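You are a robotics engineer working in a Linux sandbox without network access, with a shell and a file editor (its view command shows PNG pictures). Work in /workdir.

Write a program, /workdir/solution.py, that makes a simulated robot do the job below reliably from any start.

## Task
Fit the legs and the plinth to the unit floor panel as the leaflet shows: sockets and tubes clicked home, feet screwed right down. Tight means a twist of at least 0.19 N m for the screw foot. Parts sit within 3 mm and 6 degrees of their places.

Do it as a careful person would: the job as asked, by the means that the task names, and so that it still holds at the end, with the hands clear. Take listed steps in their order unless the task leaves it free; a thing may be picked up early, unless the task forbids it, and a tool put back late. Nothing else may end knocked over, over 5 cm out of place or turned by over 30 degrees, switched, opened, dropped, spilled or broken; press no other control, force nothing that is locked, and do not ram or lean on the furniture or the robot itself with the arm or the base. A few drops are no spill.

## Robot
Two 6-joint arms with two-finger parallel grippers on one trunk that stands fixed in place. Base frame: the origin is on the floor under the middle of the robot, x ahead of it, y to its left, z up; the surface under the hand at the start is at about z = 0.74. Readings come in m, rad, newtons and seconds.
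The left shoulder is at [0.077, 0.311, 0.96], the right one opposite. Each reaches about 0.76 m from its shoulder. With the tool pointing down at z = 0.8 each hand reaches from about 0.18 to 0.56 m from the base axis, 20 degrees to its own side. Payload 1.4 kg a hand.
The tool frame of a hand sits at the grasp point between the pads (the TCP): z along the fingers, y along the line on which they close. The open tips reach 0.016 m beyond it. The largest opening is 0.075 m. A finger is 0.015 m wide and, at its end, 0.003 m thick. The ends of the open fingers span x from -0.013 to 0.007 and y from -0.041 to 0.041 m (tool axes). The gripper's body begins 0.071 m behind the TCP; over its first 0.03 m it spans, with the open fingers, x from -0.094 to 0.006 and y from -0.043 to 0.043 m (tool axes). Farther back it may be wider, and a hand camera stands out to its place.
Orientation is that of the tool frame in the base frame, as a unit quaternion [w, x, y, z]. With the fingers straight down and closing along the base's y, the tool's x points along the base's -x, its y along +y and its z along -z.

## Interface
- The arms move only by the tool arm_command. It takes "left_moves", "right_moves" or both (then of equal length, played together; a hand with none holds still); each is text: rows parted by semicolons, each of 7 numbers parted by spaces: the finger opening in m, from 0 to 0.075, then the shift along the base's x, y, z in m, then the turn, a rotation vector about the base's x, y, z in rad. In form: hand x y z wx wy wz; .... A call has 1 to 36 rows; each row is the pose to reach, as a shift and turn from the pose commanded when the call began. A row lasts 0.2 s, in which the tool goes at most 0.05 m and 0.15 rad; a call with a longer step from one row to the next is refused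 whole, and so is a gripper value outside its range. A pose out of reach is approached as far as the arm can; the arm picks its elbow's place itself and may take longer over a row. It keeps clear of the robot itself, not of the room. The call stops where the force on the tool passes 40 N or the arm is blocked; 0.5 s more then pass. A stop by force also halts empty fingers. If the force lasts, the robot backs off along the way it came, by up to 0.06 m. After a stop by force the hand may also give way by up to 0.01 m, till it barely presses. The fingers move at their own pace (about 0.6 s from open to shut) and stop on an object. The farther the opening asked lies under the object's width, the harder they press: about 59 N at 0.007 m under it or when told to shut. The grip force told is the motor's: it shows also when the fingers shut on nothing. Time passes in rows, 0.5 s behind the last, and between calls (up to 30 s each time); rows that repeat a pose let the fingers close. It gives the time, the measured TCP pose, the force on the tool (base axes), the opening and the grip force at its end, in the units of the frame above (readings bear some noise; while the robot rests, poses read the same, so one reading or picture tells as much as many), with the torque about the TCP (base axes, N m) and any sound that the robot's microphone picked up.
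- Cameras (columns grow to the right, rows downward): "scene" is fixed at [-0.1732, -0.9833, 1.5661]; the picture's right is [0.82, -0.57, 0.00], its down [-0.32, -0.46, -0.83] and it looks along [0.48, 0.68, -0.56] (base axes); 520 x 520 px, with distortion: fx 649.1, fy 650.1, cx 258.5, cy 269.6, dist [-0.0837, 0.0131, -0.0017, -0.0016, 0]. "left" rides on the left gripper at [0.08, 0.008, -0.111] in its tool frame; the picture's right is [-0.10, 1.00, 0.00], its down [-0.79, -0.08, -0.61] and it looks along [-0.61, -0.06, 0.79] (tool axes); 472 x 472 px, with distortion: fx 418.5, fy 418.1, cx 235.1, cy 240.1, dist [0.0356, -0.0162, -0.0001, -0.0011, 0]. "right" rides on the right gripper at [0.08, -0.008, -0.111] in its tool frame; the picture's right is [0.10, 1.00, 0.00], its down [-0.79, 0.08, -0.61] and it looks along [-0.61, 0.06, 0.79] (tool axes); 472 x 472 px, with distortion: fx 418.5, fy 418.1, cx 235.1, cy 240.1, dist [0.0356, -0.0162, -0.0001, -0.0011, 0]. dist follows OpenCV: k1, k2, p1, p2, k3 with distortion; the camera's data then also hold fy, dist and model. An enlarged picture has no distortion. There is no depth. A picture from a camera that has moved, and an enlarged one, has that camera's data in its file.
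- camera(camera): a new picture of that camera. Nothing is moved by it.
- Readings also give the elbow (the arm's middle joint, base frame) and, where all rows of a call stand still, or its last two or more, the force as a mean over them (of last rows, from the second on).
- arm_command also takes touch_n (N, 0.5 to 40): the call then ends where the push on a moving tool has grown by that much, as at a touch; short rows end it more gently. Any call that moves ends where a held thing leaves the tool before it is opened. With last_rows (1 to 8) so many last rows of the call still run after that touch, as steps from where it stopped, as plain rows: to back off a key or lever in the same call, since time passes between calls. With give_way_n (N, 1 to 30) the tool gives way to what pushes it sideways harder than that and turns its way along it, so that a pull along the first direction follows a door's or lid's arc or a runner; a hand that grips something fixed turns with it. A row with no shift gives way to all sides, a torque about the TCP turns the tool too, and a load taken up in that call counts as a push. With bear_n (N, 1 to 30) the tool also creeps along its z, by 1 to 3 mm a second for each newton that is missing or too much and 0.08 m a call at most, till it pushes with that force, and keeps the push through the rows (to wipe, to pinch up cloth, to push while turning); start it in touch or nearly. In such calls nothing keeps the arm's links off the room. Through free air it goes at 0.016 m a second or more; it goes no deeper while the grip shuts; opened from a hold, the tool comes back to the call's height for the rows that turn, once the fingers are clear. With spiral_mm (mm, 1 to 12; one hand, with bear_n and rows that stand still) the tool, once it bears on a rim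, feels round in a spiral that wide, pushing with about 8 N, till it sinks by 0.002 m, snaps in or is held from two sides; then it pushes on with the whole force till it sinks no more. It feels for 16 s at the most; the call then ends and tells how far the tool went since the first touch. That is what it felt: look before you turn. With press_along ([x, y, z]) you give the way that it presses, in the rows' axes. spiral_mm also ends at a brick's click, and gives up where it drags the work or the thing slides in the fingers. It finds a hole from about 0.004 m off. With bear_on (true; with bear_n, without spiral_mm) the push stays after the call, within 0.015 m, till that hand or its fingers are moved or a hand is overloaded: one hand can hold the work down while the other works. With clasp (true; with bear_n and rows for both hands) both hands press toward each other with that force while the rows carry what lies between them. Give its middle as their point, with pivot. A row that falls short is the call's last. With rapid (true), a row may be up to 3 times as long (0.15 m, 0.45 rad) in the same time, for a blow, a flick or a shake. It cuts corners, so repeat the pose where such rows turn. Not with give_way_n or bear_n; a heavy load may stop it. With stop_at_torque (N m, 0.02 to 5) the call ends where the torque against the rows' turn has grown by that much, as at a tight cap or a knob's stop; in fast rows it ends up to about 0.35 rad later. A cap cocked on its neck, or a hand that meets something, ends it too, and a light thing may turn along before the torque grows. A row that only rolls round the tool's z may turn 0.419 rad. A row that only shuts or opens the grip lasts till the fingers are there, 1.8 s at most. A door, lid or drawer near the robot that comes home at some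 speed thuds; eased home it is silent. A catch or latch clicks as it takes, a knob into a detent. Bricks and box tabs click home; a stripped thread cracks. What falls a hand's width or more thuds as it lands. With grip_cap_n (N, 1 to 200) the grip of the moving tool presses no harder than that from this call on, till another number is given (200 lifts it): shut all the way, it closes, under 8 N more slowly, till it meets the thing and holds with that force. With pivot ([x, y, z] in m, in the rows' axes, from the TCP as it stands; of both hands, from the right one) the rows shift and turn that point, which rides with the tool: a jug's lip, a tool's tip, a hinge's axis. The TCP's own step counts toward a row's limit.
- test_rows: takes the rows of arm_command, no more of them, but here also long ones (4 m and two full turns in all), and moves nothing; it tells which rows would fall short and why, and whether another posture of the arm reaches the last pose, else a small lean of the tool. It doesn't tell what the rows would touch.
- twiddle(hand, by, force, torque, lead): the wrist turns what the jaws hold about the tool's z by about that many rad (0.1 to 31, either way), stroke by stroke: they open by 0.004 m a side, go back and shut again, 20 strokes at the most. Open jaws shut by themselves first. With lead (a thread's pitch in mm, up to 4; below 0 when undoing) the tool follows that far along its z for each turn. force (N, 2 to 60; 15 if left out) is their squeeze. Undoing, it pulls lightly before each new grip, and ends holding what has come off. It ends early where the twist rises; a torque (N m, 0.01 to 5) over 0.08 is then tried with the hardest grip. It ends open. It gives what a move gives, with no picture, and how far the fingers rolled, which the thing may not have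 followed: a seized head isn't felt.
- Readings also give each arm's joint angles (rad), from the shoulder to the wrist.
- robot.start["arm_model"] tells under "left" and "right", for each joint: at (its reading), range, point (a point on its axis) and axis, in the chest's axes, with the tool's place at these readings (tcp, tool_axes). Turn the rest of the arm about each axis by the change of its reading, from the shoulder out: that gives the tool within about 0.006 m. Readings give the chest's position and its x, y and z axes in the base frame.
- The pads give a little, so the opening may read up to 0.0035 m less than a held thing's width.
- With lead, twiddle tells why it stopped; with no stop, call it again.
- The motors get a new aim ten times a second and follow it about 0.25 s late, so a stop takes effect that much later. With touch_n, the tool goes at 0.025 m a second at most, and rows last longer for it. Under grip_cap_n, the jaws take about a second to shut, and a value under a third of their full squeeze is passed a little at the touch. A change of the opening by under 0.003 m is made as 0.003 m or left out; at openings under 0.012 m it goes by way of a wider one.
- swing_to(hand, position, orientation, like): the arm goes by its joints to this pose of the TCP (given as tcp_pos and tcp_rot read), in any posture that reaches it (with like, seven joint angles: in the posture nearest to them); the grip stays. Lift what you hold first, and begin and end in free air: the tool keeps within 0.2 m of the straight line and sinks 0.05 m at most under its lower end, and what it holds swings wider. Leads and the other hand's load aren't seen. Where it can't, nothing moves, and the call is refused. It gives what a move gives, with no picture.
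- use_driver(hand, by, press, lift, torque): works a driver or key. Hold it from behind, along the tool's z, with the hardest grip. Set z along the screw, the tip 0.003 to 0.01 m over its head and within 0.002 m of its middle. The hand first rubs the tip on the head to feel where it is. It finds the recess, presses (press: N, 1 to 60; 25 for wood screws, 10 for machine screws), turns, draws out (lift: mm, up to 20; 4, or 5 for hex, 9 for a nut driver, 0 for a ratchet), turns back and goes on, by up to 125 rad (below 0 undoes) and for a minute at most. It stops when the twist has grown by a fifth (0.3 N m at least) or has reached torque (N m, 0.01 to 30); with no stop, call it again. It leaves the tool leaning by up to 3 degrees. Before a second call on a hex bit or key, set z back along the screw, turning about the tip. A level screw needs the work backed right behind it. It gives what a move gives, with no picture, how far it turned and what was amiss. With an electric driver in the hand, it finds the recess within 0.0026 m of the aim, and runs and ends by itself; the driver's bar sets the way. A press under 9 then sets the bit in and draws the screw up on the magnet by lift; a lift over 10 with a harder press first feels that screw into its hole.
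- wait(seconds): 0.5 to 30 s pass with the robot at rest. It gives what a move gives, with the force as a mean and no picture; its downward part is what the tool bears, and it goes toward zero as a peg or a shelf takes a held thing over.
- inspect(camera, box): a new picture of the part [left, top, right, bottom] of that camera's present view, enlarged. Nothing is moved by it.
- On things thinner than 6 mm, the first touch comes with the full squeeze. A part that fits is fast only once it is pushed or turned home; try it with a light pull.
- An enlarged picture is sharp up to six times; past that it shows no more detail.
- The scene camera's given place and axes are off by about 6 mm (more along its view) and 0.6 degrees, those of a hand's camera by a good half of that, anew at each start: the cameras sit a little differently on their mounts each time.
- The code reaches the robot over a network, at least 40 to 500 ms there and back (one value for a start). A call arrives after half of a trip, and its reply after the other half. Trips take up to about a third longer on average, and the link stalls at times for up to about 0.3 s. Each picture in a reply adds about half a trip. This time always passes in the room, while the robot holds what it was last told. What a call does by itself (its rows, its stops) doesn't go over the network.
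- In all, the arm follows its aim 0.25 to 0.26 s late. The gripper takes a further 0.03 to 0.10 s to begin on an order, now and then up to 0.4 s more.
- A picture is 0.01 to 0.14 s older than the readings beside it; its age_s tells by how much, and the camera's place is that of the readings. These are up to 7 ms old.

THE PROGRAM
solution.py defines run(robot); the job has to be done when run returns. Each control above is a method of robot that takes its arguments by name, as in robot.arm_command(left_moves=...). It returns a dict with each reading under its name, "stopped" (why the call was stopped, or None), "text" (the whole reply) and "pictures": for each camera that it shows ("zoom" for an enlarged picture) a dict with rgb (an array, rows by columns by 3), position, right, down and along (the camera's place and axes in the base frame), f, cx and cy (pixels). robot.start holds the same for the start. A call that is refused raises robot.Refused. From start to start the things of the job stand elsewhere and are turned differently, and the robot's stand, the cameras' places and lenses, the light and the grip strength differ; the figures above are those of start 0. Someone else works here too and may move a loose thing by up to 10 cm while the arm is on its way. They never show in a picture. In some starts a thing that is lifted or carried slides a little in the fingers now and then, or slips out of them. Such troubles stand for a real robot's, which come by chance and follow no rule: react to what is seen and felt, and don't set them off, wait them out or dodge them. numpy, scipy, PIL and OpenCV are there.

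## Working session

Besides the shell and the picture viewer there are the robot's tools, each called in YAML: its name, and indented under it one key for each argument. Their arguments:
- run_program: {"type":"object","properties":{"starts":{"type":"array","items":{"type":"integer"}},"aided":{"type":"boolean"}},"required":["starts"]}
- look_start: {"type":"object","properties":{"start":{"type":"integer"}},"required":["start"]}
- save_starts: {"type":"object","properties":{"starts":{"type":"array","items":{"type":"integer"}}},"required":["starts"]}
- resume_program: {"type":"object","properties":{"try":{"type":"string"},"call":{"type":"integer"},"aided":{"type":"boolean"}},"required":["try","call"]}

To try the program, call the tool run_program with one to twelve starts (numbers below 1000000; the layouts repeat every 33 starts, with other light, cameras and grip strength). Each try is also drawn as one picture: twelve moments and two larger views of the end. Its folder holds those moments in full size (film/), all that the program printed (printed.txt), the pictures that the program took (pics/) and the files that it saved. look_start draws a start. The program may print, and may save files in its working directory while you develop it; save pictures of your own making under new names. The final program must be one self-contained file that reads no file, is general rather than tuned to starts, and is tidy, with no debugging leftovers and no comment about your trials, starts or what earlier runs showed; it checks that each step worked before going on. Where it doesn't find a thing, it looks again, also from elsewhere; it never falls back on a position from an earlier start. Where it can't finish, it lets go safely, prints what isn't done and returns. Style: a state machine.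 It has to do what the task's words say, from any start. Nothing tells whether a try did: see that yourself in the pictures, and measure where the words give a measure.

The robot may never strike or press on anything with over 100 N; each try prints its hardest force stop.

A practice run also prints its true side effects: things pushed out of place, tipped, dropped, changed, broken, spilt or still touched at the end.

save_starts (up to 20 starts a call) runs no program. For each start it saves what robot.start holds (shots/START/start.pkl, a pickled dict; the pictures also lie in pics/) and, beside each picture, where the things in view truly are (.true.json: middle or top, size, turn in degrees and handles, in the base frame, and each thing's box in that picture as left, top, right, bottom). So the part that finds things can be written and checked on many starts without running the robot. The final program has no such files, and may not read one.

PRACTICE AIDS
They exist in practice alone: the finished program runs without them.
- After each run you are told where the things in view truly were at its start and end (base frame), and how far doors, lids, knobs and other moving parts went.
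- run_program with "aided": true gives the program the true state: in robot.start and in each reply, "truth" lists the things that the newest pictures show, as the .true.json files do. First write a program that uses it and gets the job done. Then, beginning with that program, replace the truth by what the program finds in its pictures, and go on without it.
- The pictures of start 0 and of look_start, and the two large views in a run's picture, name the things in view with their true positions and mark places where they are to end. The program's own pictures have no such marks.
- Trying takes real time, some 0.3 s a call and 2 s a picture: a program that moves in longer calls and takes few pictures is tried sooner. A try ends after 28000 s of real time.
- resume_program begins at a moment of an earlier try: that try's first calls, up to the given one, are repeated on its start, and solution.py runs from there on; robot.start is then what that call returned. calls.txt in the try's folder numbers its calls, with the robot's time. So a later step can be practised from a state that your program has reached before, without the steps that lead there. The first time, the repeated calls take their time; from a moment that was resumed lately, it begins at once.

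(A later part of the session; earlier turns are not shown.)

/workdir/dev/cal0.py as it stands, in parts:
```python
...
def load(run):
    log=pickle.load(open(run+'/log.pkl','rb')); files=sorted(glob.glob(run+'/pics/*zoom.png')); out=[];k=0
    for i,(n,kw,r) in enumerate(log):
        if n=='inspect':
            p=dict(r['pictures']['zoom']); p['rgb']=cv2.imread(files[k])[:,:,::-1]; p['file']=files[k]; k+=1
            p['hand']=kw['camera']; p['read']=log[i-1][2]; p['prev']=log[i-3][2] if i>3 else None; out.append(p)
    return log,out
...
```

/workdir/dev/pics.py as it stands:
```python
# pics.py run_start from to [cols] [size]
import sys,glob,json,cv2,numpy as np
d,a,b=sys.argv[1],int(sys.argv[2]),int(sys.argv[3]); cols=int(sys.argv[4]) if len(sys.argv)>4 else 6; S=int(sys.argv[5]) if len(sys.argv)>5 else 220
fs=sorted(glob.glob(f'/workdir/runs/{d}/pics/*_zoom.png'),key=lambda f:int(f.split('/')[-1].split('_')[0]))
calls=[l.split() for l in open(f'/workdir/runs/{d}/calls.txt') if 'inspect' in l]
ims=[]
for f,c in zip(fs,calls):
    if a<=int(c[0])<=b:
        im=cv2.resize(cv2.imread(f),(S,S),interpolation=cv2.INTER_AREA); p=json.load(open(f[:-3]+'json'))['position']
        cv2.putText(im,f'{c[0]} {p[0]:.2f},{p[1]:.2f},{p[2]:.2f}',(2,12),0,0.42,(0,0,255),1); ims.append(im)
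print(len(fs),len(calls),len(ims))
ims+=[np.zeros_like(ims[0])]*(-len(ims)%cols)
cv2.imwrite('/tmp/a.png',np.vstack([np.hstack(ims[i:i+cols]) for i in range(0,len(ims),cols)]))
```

View /workdir/runs/066_start404/film.png

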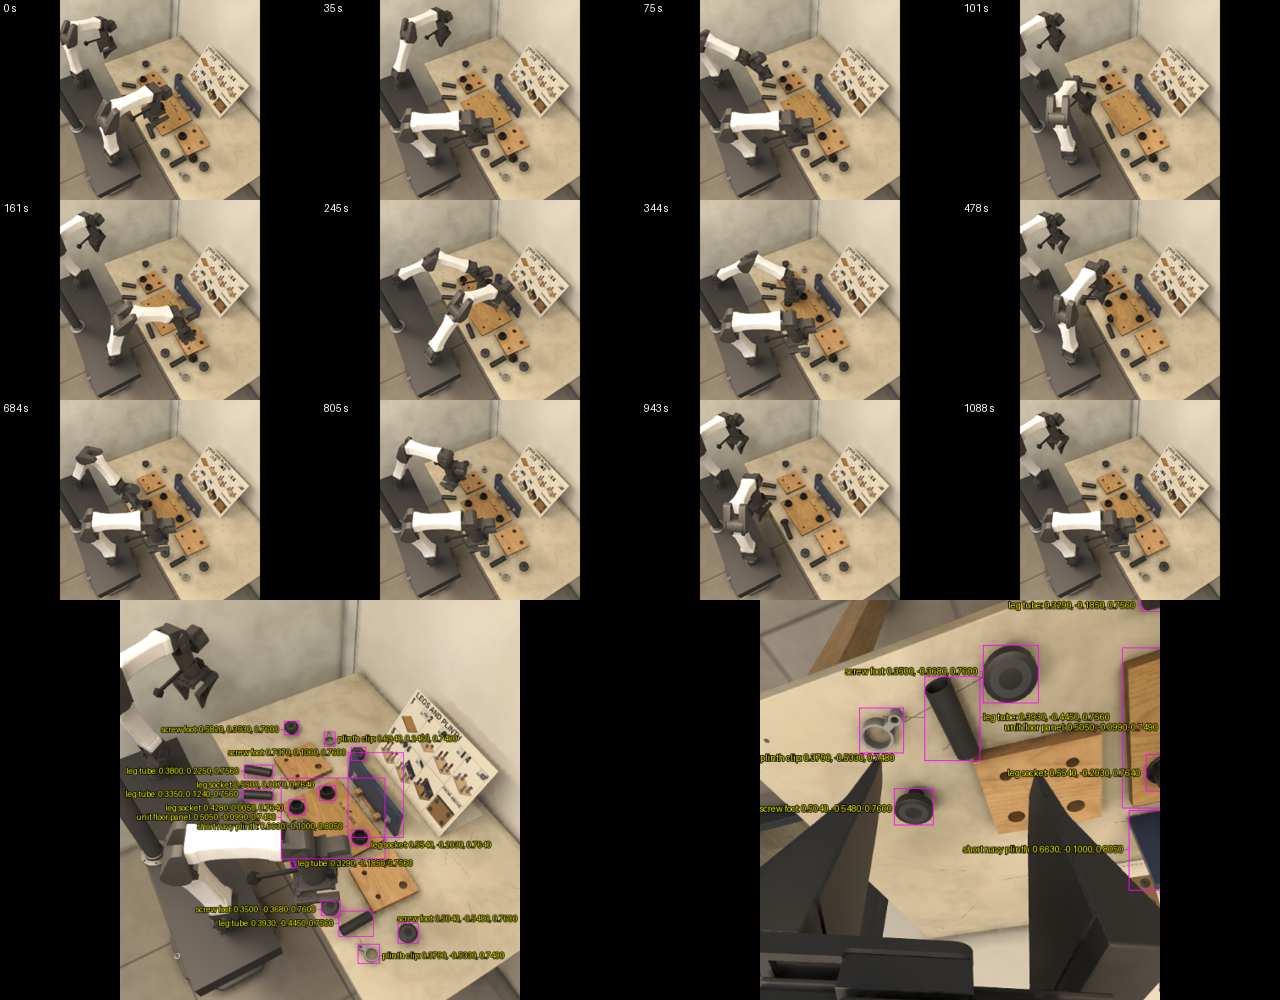

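```bash
cd /workdir && python3 - <<'P'
import glob,json,cv2,numpy as np
d='066_start404'
fs=sorted(glob.glob(f'runs/{d}/pics/*_zoom.png'),key=lambda f:int(f.split('/')[-1].split('_')[0]))
calls=[l.split() for l in open(f'runs/{d}/calls.txt') if 'inspect' in l]
P=np.array([0.34,-0.114,0.763]); ims=[]
for f,c in zip(fs,calls):
    if int(c[0])<200: continue
    j=json.load(open(f[:-3]+'json')); R=np.array([j['right'],j['down'],j['along']]); s=R@(P-j['position'])
    if s[2]<0.05: continue
    u=(np.array([j['cx'],j['cy']])+j['f']*s[:2]/s[2]).astype(int); r=int(j['f']*0.085/s[2])
    if (u<30).any() or (u>440).any() or s[2]>0.33: continue
    im=cv2.imread(f); im=cv2.copyMakeBorder(im,r,r,r,r,0)[u[1]:u[1]+2*r,u[0]:u[0]+2*r]
    im=cv2.resize(im,(180,180)); im=(255*(im/255.)**0.7).astype(np.uint8); cv2.putText(im,f'{c[0]} {s[2]:.2f}',(2,12),0,0.42,(0,0,255),1); ims.append(im)
print(len(ims)); ims=ims[:35]; cols=7
ims+=[np.zeros_like(ims[0])]*(-len(ims)%cols)
cv2.imwrite('/tmp/a.png',np.vstack([np.hstack(ims[i:i+cols]) for i in range(0,len(ims),cols)]))
P
cat src/45_finding.py src/30_things.py
```

```text
15
# ---------------------------------------------------------------- finding the loose things

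SEARCHES = {"navy": (0.007, (0.06,), [PLINTH]), "black": (0.0025, (0.018, 0.07), [SOCKET, TUBE, FOOT]),
            "grey": (0.002, (0.011,), [CLIP])}
CLIP_HOLE = Kind("hole", None, [Drum(15, 14, 16)])


def find_boards(views, area, panel):
    """The wooden holders beside the panel, as boxes."""
    table = Map(0.004, TABLE + 0.02, *area)
    beside = PANEL.pieces[0].distance(place(inverse(panel), table.points)) > 0.008
    wood = cv2.morphologyEx((beside & (table.wood(views) > 0.2)).astype(np.uint8), cv2.MORPH_OPEN, np.ones((3, 3)))
    boards = []
    for contour in cv2.findContours(wood, cv2.RETR_EXTERNAL, cv2.CHAIN_APPROX_SIMPLE)[0]:
        (column, row), (wide, long), angle = cv2.minAreaRect(contour)
        x, y = 500 * table.cell * (np.array([long, wide]) + 1)
        pose = shift(table.xs[0] + row * table.cell, table.ys[0] + column * table.cell, TABLE + 0.022) @ spin("z", -angle * DEG)
        if x * y > 400 and max(x, y) < 120 and pose[0, 3] < panel[0, 3] + 0.28:
            if min(x, y) > 55:
                boards.append(Thing(HOLDER, Fit(views, HOLDER, pose, [0.005, 0.005, 0, 0, 0, 0.03], (10, 6, 4, 3)).pose))
            else:
                boards.append(Thing(Kind("stand", "wood", [Piece((-x, x), (-y, y), (-22, 11))]), pose))
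    return boards


def past_edge(board, point):
    """How far outside the board's top the point lies, seen from above."""
    return np.max(np.abs(place(inverse(board.pose), point[None])[0, :2]) - board.kind.pieces[0].half[:2])


def in_front(things, view, point):
    """The things that may hide the point in the view or be taken for what stands there."""
    eye = origin(view.pose)
    before = point + (eye - point) * 0.03 / max(eye[2] - TABLE, 0.03)
    return [thing for thing in things if thing.kind.tone in ("black", "grey") or thing.kind is PLATFORM
            or thing.kind is PLINTH and norm(thing.middle - eye) < norm(point - eye) + 0.05
            or thing.kind.tone == "wood" and 0.015 < past_edge(thing, point) and past_edge(thing, before) < 0.015]


def within_reach(points):
    return np.hypot(points[..., 0] - SHOULDER[0], np.abs(points[..., 1]) - SHOULDER[1]) < 0.81


def spots_of(tone, views, area, things):
    """Points at which most views show that tone, the clearest first."""
    cell, heights, _ = SEARCHES[tone]
    spots = []
    for height in heights:
        table, total, count = Map(1.6 * cell, TABLE + height, *area), 0.0, 1.0
        for view in views:
            rgb, seen = table.lay(view, in_front(things, view, origin(view.pose)))
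            weight = seen * np.minimum(0.45 / norm(table.points - origin(view.pose)), 1.3) ** 3
            total, count = total + weight * view.evidence(rgb, tone), count + weight
        votes = (total / count).astype(np.float32)
        votes = cv2.GaussianBlur(np.maximum(votes, 0), (0, 0), 3.5 if tone == "grey" else 2)
        peaks = (votes == cv2.dilate(votes, np.ones((11, 11)))) & (votes > (0.3 if tone == "black" else 0.08))
        spots += [(vote, point) for vote, point in zip(votes[peaks], table.points[peaks]) if within_reach(point)]
    return [point for _, point in sorted(spots, key=lambda spot: -spot[0])]


def best_views(views, points, things, count=5):
    """The nearest views that show most of the points, from different sides."""
    solid, middle = [thing for thing in things if thing.kind is PLINTH], points.mean(0)
    shares = [view.would_show(view.pose, points, solid).mean() for view in views]
    chosen, rays = [], []
    for share, view in sorted(zip(shares, views), key=lambda pair: norm(middle - origin(pair[1].pose)) - 0.5 * pair[0]):
        ray = (middle - origin(view.pose)) / norm(middle - origin(view.pose))
        if len(chosen) < count and share > 0.4 and all(ray @ other < np.cos(8 * DEG) for other in rays):
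            chosen, rays = chosen + [view], rays + [ray]
    return chosen


def floors_at(point, things):
    """The heights of what a thing near the point may lie on: the table, or the top of a board."""
    floors, inside = [], False
    for board in (thing for thing in things if thing.kind.tone == "wood"):
        beyond = past_edge(board, point)
        floors, inside = floors + [board.pose[2, 3]] * int(beyond < 0.01), inside or beyond < -0.02
    return floors + [TABLE] * (not inside)


def guesses(kind, point, floors):
    """The ways in which a thing of that kind may lie at the point, each as a list of its turns."""
    for floor, tilt in itertools.product(floors, kind.rests):
        turns = {PLINTH: range(-150, 30, 5), CLIP: range(0, 360, 15)}.get(kind, [0])
        if tilt % 180:
            turns = range(0, 180, 12) if kind is TUBE else range(0, 360, 20)
        yield [Thing(kind, kind.resting(*point[:2], floor, turn * DEG, tilt * DEG)) for turn in turns]
        if floor > TABLE and not tilt and kind in (SOCKET, FOOT):
            yield [Thing(kind, kind.resting(*point[:2], floor - 2 * kind.pieces[0].half[2]))]


def freedom(thing, far=0.01):
    """How far a thing that lies still may be off its pose, for a Fit."""
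    turns = thing.kind.tone != "black" or 0.2 < lean_of(thing.pose) < np.pi - 0.2
    return [far, far, far / 5 * (thing.kind is not TUBE), 0.015, 0.015, 0.12 * turns]


def agreement(thing, views, things, unseen=0.0):
    """The share of a thing's outline that lies on edges in the views, each of which may be a little off.

    unseen: the share that is presumed where the views show next to nothing of it.
    """
    fits = [Fit([view], thing.kind, thing.pose, [0.004, 0.004, 0.002] + [0.01] * 3, (14, 8, 4, 3),
                in_front(things, view, thing.middle)) for view in views]
    shown = sum(fit.shown for fit in fits)
    return (sum(fit.matched for fit in fits) + unseen * max(80 - shown, 0)) / max(shown, 80)


def identify(tone, point, views, things):
    """The thing of that tone at the point, and how well it agrees with the views."""
    cell, _, kinds = SEARCHES[tone]
    views = best_views(views, point + cell * np.array(list(itertools.product((-6, 6), (-14, 0, 14), (0,)))), things)
    patch, layers = Map(cell, point[2], point, (48 * cell,) * 2), []
    for view in views:
        rgb, seen = patch.lay(view, in_front(things, view, point))
        layers.append(np.pad(seen * view.evidence(rgb, tone), 14).astype(np.float32))
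    leeway = np.ones((2 * round(0.005 / cell) + 1,) * 2)

    def matched(guess):
        scores = 0.0
        for view, layer in zip(views, layers):
            stencil = patch.shadow(view, [guess]).astype(np.float32)
            if guess.kind is CLIP:
                stencil *= 1 - patch.shadow(view, [Thing(CLIP_HOLE, guess.pose)])
            slant = (view.pose[2, 3] - point[2]) / norm(origin(view.pose) - point)
            own = slant * cv2.matchTemplate(layer, stencil, cv2.TM_CCORR)
            scores = scores + 0.2 * own + 0.8 * cv2.dilate(own, leeway)
        by = (np.array(np.unravel_index(np.argmax(scores), scores.shape)) - 14) * cell
        return scores.max(), Thing(guess.kind, moved(guess.pose, (*by, 0)))

    ranked = []
    for kind in kinds * (len(views) > 1):
        for turns in guesses(kind, point, floors_at(point, things)):
            ranked += sorted(map(matched, turns), key=lambda entry: -entry[0])[:1 + (len(kinds) == 1)]
    ranked.sort(key=lambda entry: -entry[0])
    best = (0.0, None)
    for score, thing in ranked[:5]:
        if score > max(0.85 * ranked[0][0], 30):
            near = [other for other in things if other.kind.tone == "black" and norm(other.middle - point) < 0.2]
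            reaches = (40, 30, 20, 14, 10, 6) if thing.kind is PLINTH else (10, 6)
            thing.pose = Fit(views, thing.kind, thing.pose, freedom(thing, 4 * cell), reaches, near).pose
            best = max(best, (agreement(thing, views, things) * score / ranked[0][0], thing), key=lambda b: b[0])
    return best


def overlaps(thing, things):
    points = place(thing.pose, np.array([piece.centre for piece in thing.kind.looks[0].pieces]))
    return any(piece.distance(place(inverse(other.pose), points)).min() < 0.006
               for other in things if other.kind.tone in ("black", "grey", "navy") for piece in other.kind.pieces)


def find_things(views, area, known, wanted, former, doubtful):
    """The things in an area (middle and half size) beside the known ones; wanted: at most so many of each kind.

    Of the former things, those that still show in their places are kept; one at the doubtful point must show clearly.
    """
    found = []

    def lacking(kind):
        return wanted[kind] > sum(thing.kind is kind for thing in found)

    def admit(quality, thing, least):
        if quality > least and lacking(thing.kind) and not overlaps(thing, known + found):
            found.append(thing)

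    qualities = [agreement(thing, best_views(views, place(thing.pose, thing.kind.skin), known), known, 0.4)
                 * (0.6 if doubtful is not None and norm(thing.middle - doubtful) < 0.04 else 1) for thing in former]
    say("  former", [(thing.kind.name, round(q, 2)) for q, thing in zip(qualities, former)])  # dev
    for quality, thing in zip(qualities, former):
        admit(quality, thing, 0.55)
    for tone, (_, _, kinds) in SEARCHES.items():
        for least in (0.75, 0.6, 0.3 if tone == "navy" else 0.42):
            for point in spots_of(tone, views, area, known + found)[:24] if any(map(lacking, kinds)) else ():
                if any(map(lacking, kinds)) and not overlaps(Thing(CLIP_HOLE, shift(*point - 0.015 * UP)), known + found):
                    admit(*identify(tone, point, views, known + found), least)
    for quality, thing in zip(qualities, former):
        admit(quality, thing, 0.22)
    return found


def tell_ends(tube, views, things):
    """Votes on which end of the tube is the open one, dark inside. Returns whether its pose had to be reversed."""
    inside = 0.004 * np.column_stack(grid(range(-2, 3), range(-2, 3), [0]))
    for view, (sign, length) in itertools.product(views, ((1, 0.1), (-1, 0.0))):
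        end = origin(tube.pose @ shift(z=length))
        ray = origin(view.pose) - end
        facing = sign * ray @ axis_of(tube.pose, "z") / norm(ray)
        if facing > 0.3 and view.would_show(view.pose, end[None], things)[0]:
            fit = Fit([view], TUBE, tube.pose, [0.004, 0.004, 0.002, 0.02, 0.02, 0.02], (14, 8, 4, 2))
            light = view.tones(view.sample(view.project(place(fit.pose @ shift(z=length), inside))[None]))[0]
            darkness = np.clip((0.13 - np.percentile(light, 30)) / 0.04, -0.5, 1)
            tube.vote += sign * darkness * facing / norm(ray) * (fit.share > 0.5)
    say("  ends", tube.middle.round(2), round(tube.vote, 1))  # dev
    reversed_ = tube.vote < 0
    if reversed_:
        tube.pose, tube.vote = tube.pose @ shift(z=0.1) @ spin("x", np.pi), -tube.vote
    return reversed_
# ---------------------------------------------------------------- the things, as sets of convex pieces

class Piece:
    """A box in the frame of its thing, given in mm."""

    def __init__(self, xs, ys, zs):
        bounds = np.array([xs, ys, zs]) / 1000
        self.centre, self.half = bounds.mean(1), np.abs(bounds[:, 1] - bounds[:, 0]) / 2
        self.corners = self.skin = self.centre + self.half * list(itertools.product((-1, 1), repeat=3))

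    def beyond(self, offset):
        return offset - self.half

    def distance(self, points):
        beyond = self.beyond(np.abs(points - self.centre))
        return norm(np.maximum(beyond, 0)) + np.minimum(beyond.max(-1), 0)


class Drum(Piece):
    """An upright cylinder; foot and crown say how far in and how far along its two rims are cut back."""

    def __init__(self, radius, low, high, x=0, y=0, foot=(0.6, 0.6), crown=(0.6, 0.6)):
        super().__init__((x - radius, x + radius), (y - radius, y + radius), (low, high))
        around = np.c_[np.cos(np.arange(40) * np.pi / 20), np.sin(np.arange(40) * np.pi / 20)]
        rings = [(radius - foot[0], low), (radius, low + foot[1]), (radius, high - crown[1]), (radius - crown[0], high)]
        self.corners = np.vstack([np.c_[r * around + (x, y), np.full(40, z)] for r, z in rings]) / 1000
        self.skin = self.corners[40:120:5]

    def beyond(self, offset):
        return np.stack([norm(offset[..., :2]) - self.half[0], offset[..., 2] - self.half[2]], -1)


class Kind:
    """A sort of thing. looks: the parts of it whose outlines show in pictures; rests: the tilts at which it lies still."""

    def __init__(self, name, tone, pieces, rests=(0,), looks=None):
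        self.name, self.tone, self.pieces, self.rests, self.looks = name, tone, pieces, rests, looks or [self]
        self.corners = np.vstack([piece.corners for piece in pieces])
        self.middle = (self.corners.min(0) + self.corners.max(0)) / 2
        self.radius = norm(self.corners - self.middle).max()
        self.skin = np.vstack([piece.skin for piece in pieces])

    def resting(self, x, y, floor, yaw=0.0, tilt=0.0):
        """The pose on a floor, with the middle over x, y."""
        pose = spin("z", yaw) @ spin("y", tilt) @ shift(*-self.middle)
        return moved(pose, (x, y, floor - place(pose, self.corners)[:, 2].min()))


class Thing:
    def __init__(self, kind, pose):
        self.kind, self.pose = kind, pose
        self.seat, self.home, self.turned, self.vote = None, False, 0.0, 0.0

    @property
    def middle(self):
        return place(self.pose, self.kind.middle[None])[0]


# Panel: origin in the middle of its top, y to the plinth side. Socket: origin under the flange. Tube: origin at the
# closed end. Foot: origin at the end of the thread. Clip: origin under the ring, y to the eye. Plinth: origin in the
# middle of its face's lower edge, pins toward -y.
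HOLES = np.array([(-0.105, 0.048, 0), (0.105, 0.048, 0), (-0.105, -0.075, 0), (0.105, -0.075, 0)])
HOLE_RADIUS = 0.0075
PANEL = Kind("panel", "wood", [Piece((-150, 150), (-115, 115), (-18, 0))])
HOLDER = Kind("holder", "wood", [Piece((-80, 80), (-80, 80), (-22, 0))])
SOCKET = Kind("socket", "black", [Drum(7, -12, 0), Drum(28, 0, 3.2, foot=(0, 0), crown=(0, 0)),
                                  Drum(21.1, 3, 24, crown=(1, 1))], (0, 30, 109, 180))
TUBE = Kind("tube", "black", [Drum(16, 0, 100)], (0, 90))
FOOT = Kind("foot", "black", [Drum(11.9, 0, 16, foot=(1.8, 1.8)), Drum(16, 16, 27),
                              Drum(27.2, 26.5, 40, foot=(0.2, 0.2), crown=(7, 1.6))], (0, 59, 90, 180))
CLIP = Kind("clip", "grey", [Drum(20.8, 0, 16, foot=(0.2, 0.2), crown=(0.2, 0.2)), Piece((-5, 5), (19, 31), (0, 16)),
                             Drum(7.75, 0, 16, y=37, foot=(0.2, 0.2), crown=(0.2, 0.2))])
BRACKETS = Kind("brackets", "pale", [piece for x in (-105, 105) for piece in (
    Piece((x - 11, x + 11), (-1.5, 0), (38, 64)), Piece((x - 4.8, x + 4.8), (-14.3, 0), (41.5, 51)),
    Drum(3, 26.3, 42, x, -9.5, foot=(1.2, 1.5)))])
BOARD = Kind("board", "navy", [Piece((-150, 150), (0, 16), (0, 120))])
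PLINTH = Kind("plinth", "navy", BOARD.pieces + BRACKETS.pieces, looks=[BOARD, BRACKETS])
# How high over the panel each part sits when it is home, and how far it has then gone in.
SEATS = {SOCKET: (0.0, 0.012), TUBE: (0.0048, 0.0192), CLIP: (0.024, 0.0808), FOOT: (0.0888, 0.016)}
THREAD_LENGTH, THREAD_PITCH = 0.009, 0.003
PLINTH_SEAT = shift(y=0.0945)
PLATFORM = Kind("platform", None, [Piece((-110, 165), (-430, 430), (700, 835)), Drum(35, 830, 1600, x=-70),
                                   Drum(55, 830, 1010, 60, -300), Drum(55, 830, 1010, 60, 300)])
UNSEEN = Kind("unseen things", None, [Piece((150, 1100), (-800, 800), (700, 885)), Piece((640, 1100), (-800, 800), (700, 1100))])
UNSEEN_WALL = Kind("unseen wall", None, [Piece((-400, 1100), (590, 800), (700, 1600))])
ROOM = Kind("walls and leaflet", None, [Piece((-900, 700), (745, 900), (0, 900)), Piece((520, 700), (-900, 900), (0, 900)),
                                        Piece((295, 520), (-230, 230), (0, 80)), Piece((335, 520), (-230, 230), (0, 330))])
```

View /tmp/a.png

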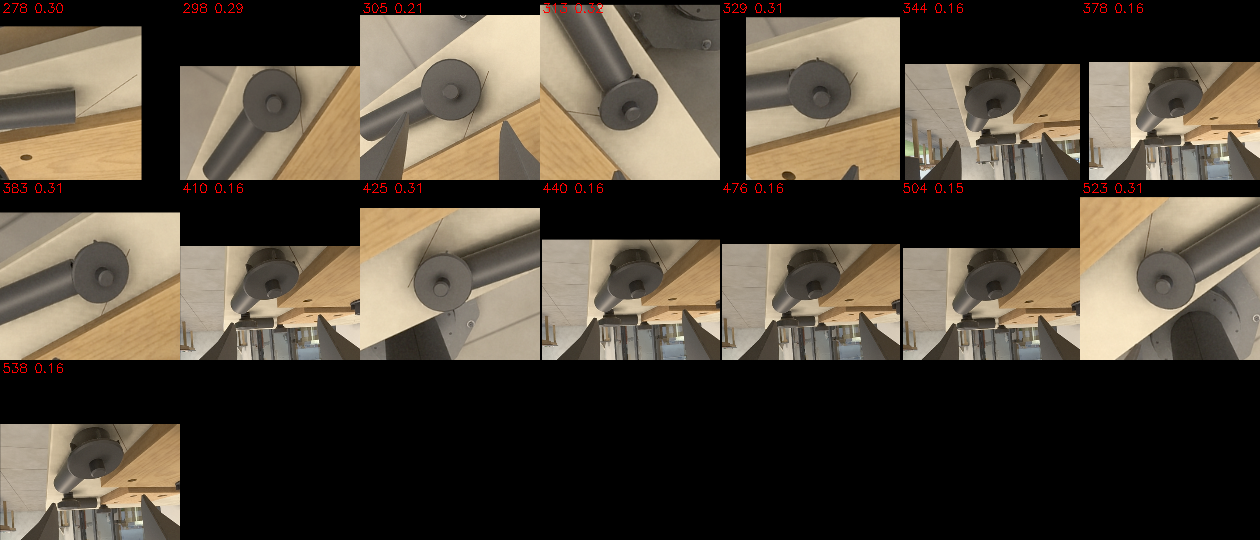

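```bash
cd /workdir && python3 - <<'P'
import glob,json,cv2,numpy as np
for d in ('066_start403','066_start405'):
    fs=sorted(glob.glob(f'runs/{d}/pics/*_zoom.png'),key=lambda f:int(f.split('/')[-1].split('_')[0]))
    calls=[l.split() for l in open(f'runs/{d}/calls.txt') if 'inspect' in l]
    out=[]
    for f,c in zip(fs,calls):
        if int(c[0])<750: continue
        im=cv2.imread(f).astype(int); navy=((im[...,0]-im[...,2])>14)&(im[...,0]<120)
        if navy.mean()>0.1: out.append(c[0])
    print(d,len(fs),len(calls),' '.join(out))
P
```

```text
066_start403 439 439 982 1239 1241 1243 1264 1274 1289 1364 1416 1441 1443 1458 1501 1518
066_start405 389 389 1095 1097 1099 1107 1109 1111 1126 1130 1145 1147 1183 1199 1209 1251 1255 1265 1297 1309 1311 1315 1317 1363 1380 1393 1396 1397
```

```bash
cd /workdir && python3 dev/pics.py 066_start403 935 1200 12 130; cp /tmp/a.png /tmp/b.png;  python3 dev/pics.py 066_start405 930 1110 12 130
```

```text
439 439 58
389 389 32
```

View /tmp/b.png

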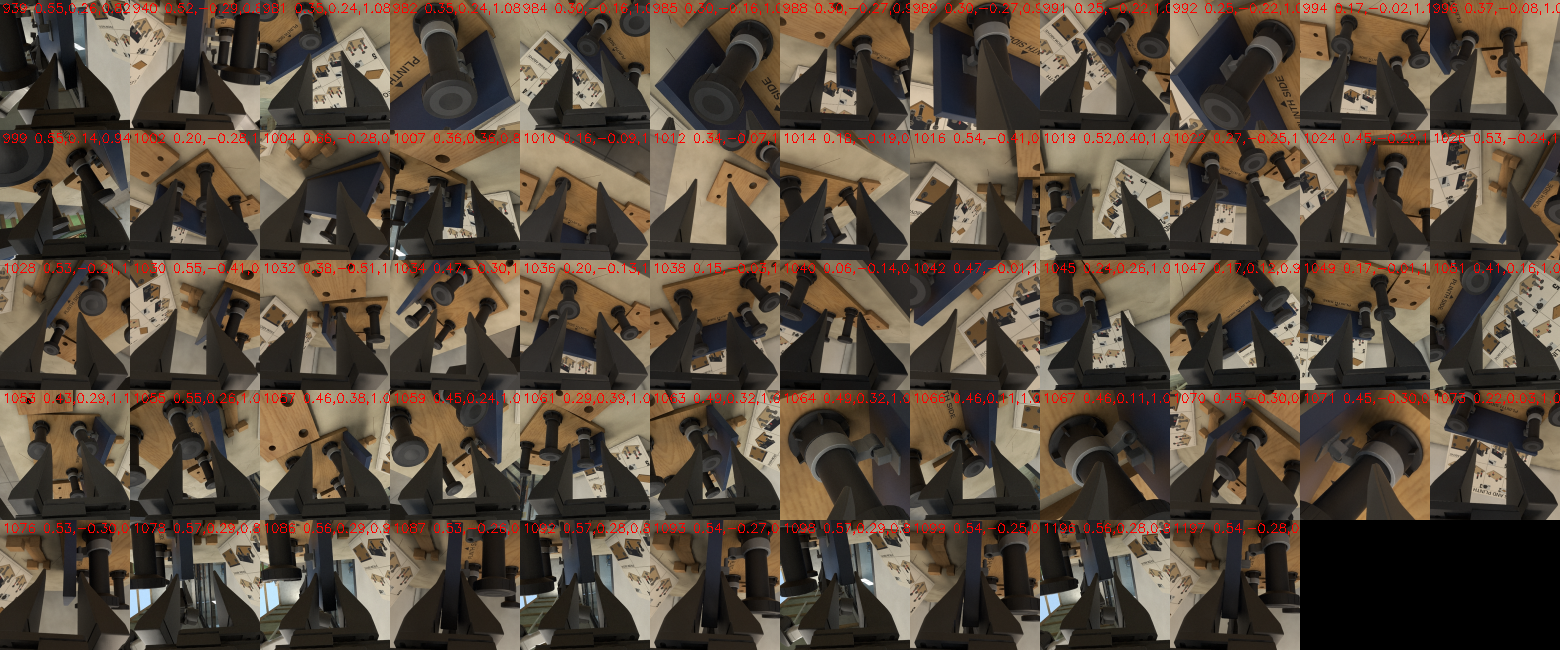

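View /tmp/a.png

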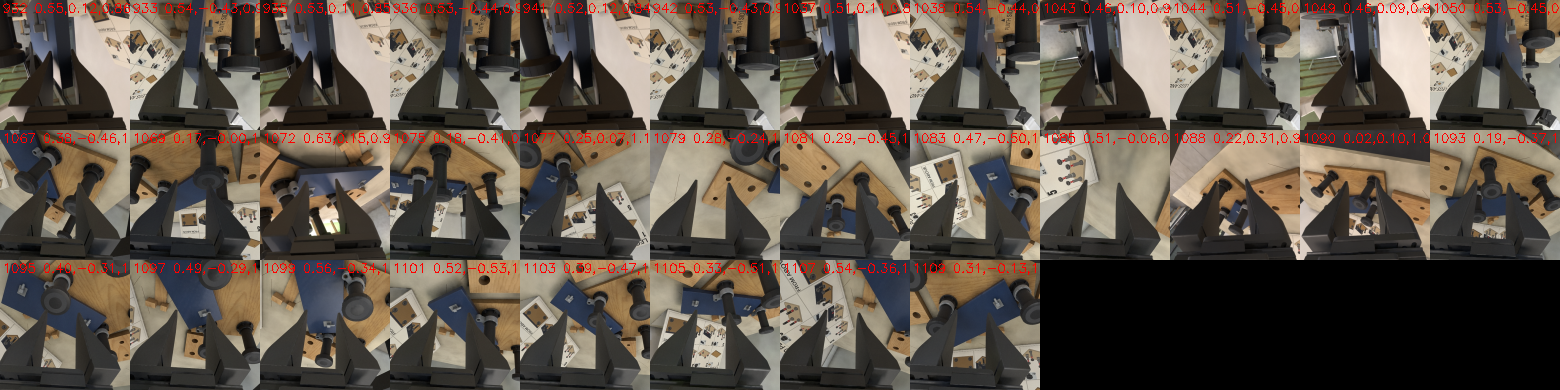

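```bash
cd /workdir && cat > /tmp/pk.py <<'P'
import sys,glob,json,cv2,numpy as np
d,out,cols,S=sys.argv[1],sys.argv[2],int(sys.argv[3]),int(sys.argv[4]); want=set(sys.argv[5:])
fs=sorted(glob.glob(f'/workdir/runs/{d}/pics/*_zoom.png'),key=lambda f:int(f.split('/')[-1].split('_')[0]))
calls=[l.split() for l in open(f'/workdir/runs/{d}/calls.txt') if 'inspect' in l]
ims=[]
for f,c in zip(fs,calls):
    if c[0] in want:
        im=cv2.resize(cv2.imread(f),(S,S),interpolation=cv2.INTER_AREA); p=json.load(open(f[:-3]+'json'))['position']
        im=(255*(im/255.)**0.6).astype(np.uint8)[:int(S*0.72)]
        cv2.putText(im,f'{c[0]} {p[0]:.3f},{p[1]:.3f},{p[2]:.3f}',(2,12),0,0.42,(0,0,255),1); ims.append(im)
ims+=[np.zeros_like(ims[0])]*(-len(ims)%cols)
cv2.imwrite(out,np.vstack([np.hstack(ims[i:i+cols]) for i in range(0,len(ims),cols)]))
P
for s in 403 405; do awk '$1>=880 && $1<=1215 && /inspect/ {printf "%s ", $1}' runs/066_start$s/calls.txt; echo; done
python3 /tmp/pk.py 066_start405 /tmp/a.png 4 420 932 933 935 936 941 942 1037 1038 1043 1044 1049 1050
```

```text
893 895 897 899 901 904 905 907 908 911 914 916 928 929 933 934 939 940 981 982 984 985 988 989 991 992 994 996 999 1002 1004 1007 1010 1012 1014 1016 1019 1022 1024 1026 1028 1030 1032 1034 1036 1038 1040 1042 1045 1047 1049 1051 1053 1055 1057 1059 1061 1063 1064 1066 1067 1070 1071 1073 1076 1078 1086 1087 1092 1093 1098 1099 1196 1197 1201 1202 
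903 905 907 908 910 911 913 916 918 932 933 935 936 941 942 1037 1038 1043 1044 1049 1050 1067 1069 1072 1075 1077 1079 1081 1083 1085 1088 1090 1093 1095 1097 1099 1101 1103 1105 1107 1109 1111 1113 1115 1118 1120 1122 1124 1126 1128 1130 1133 1135 1138 1141 1143 1145 1147 1149 1151 1153 1155 1157 1159 1161 1164 1166 1168 1170 1172 1174 1176 1178 1180 1183 1186 1188 1191 1193 1196 1199 1201 1203 1205 1207 1209 1211 1213 1215 
```

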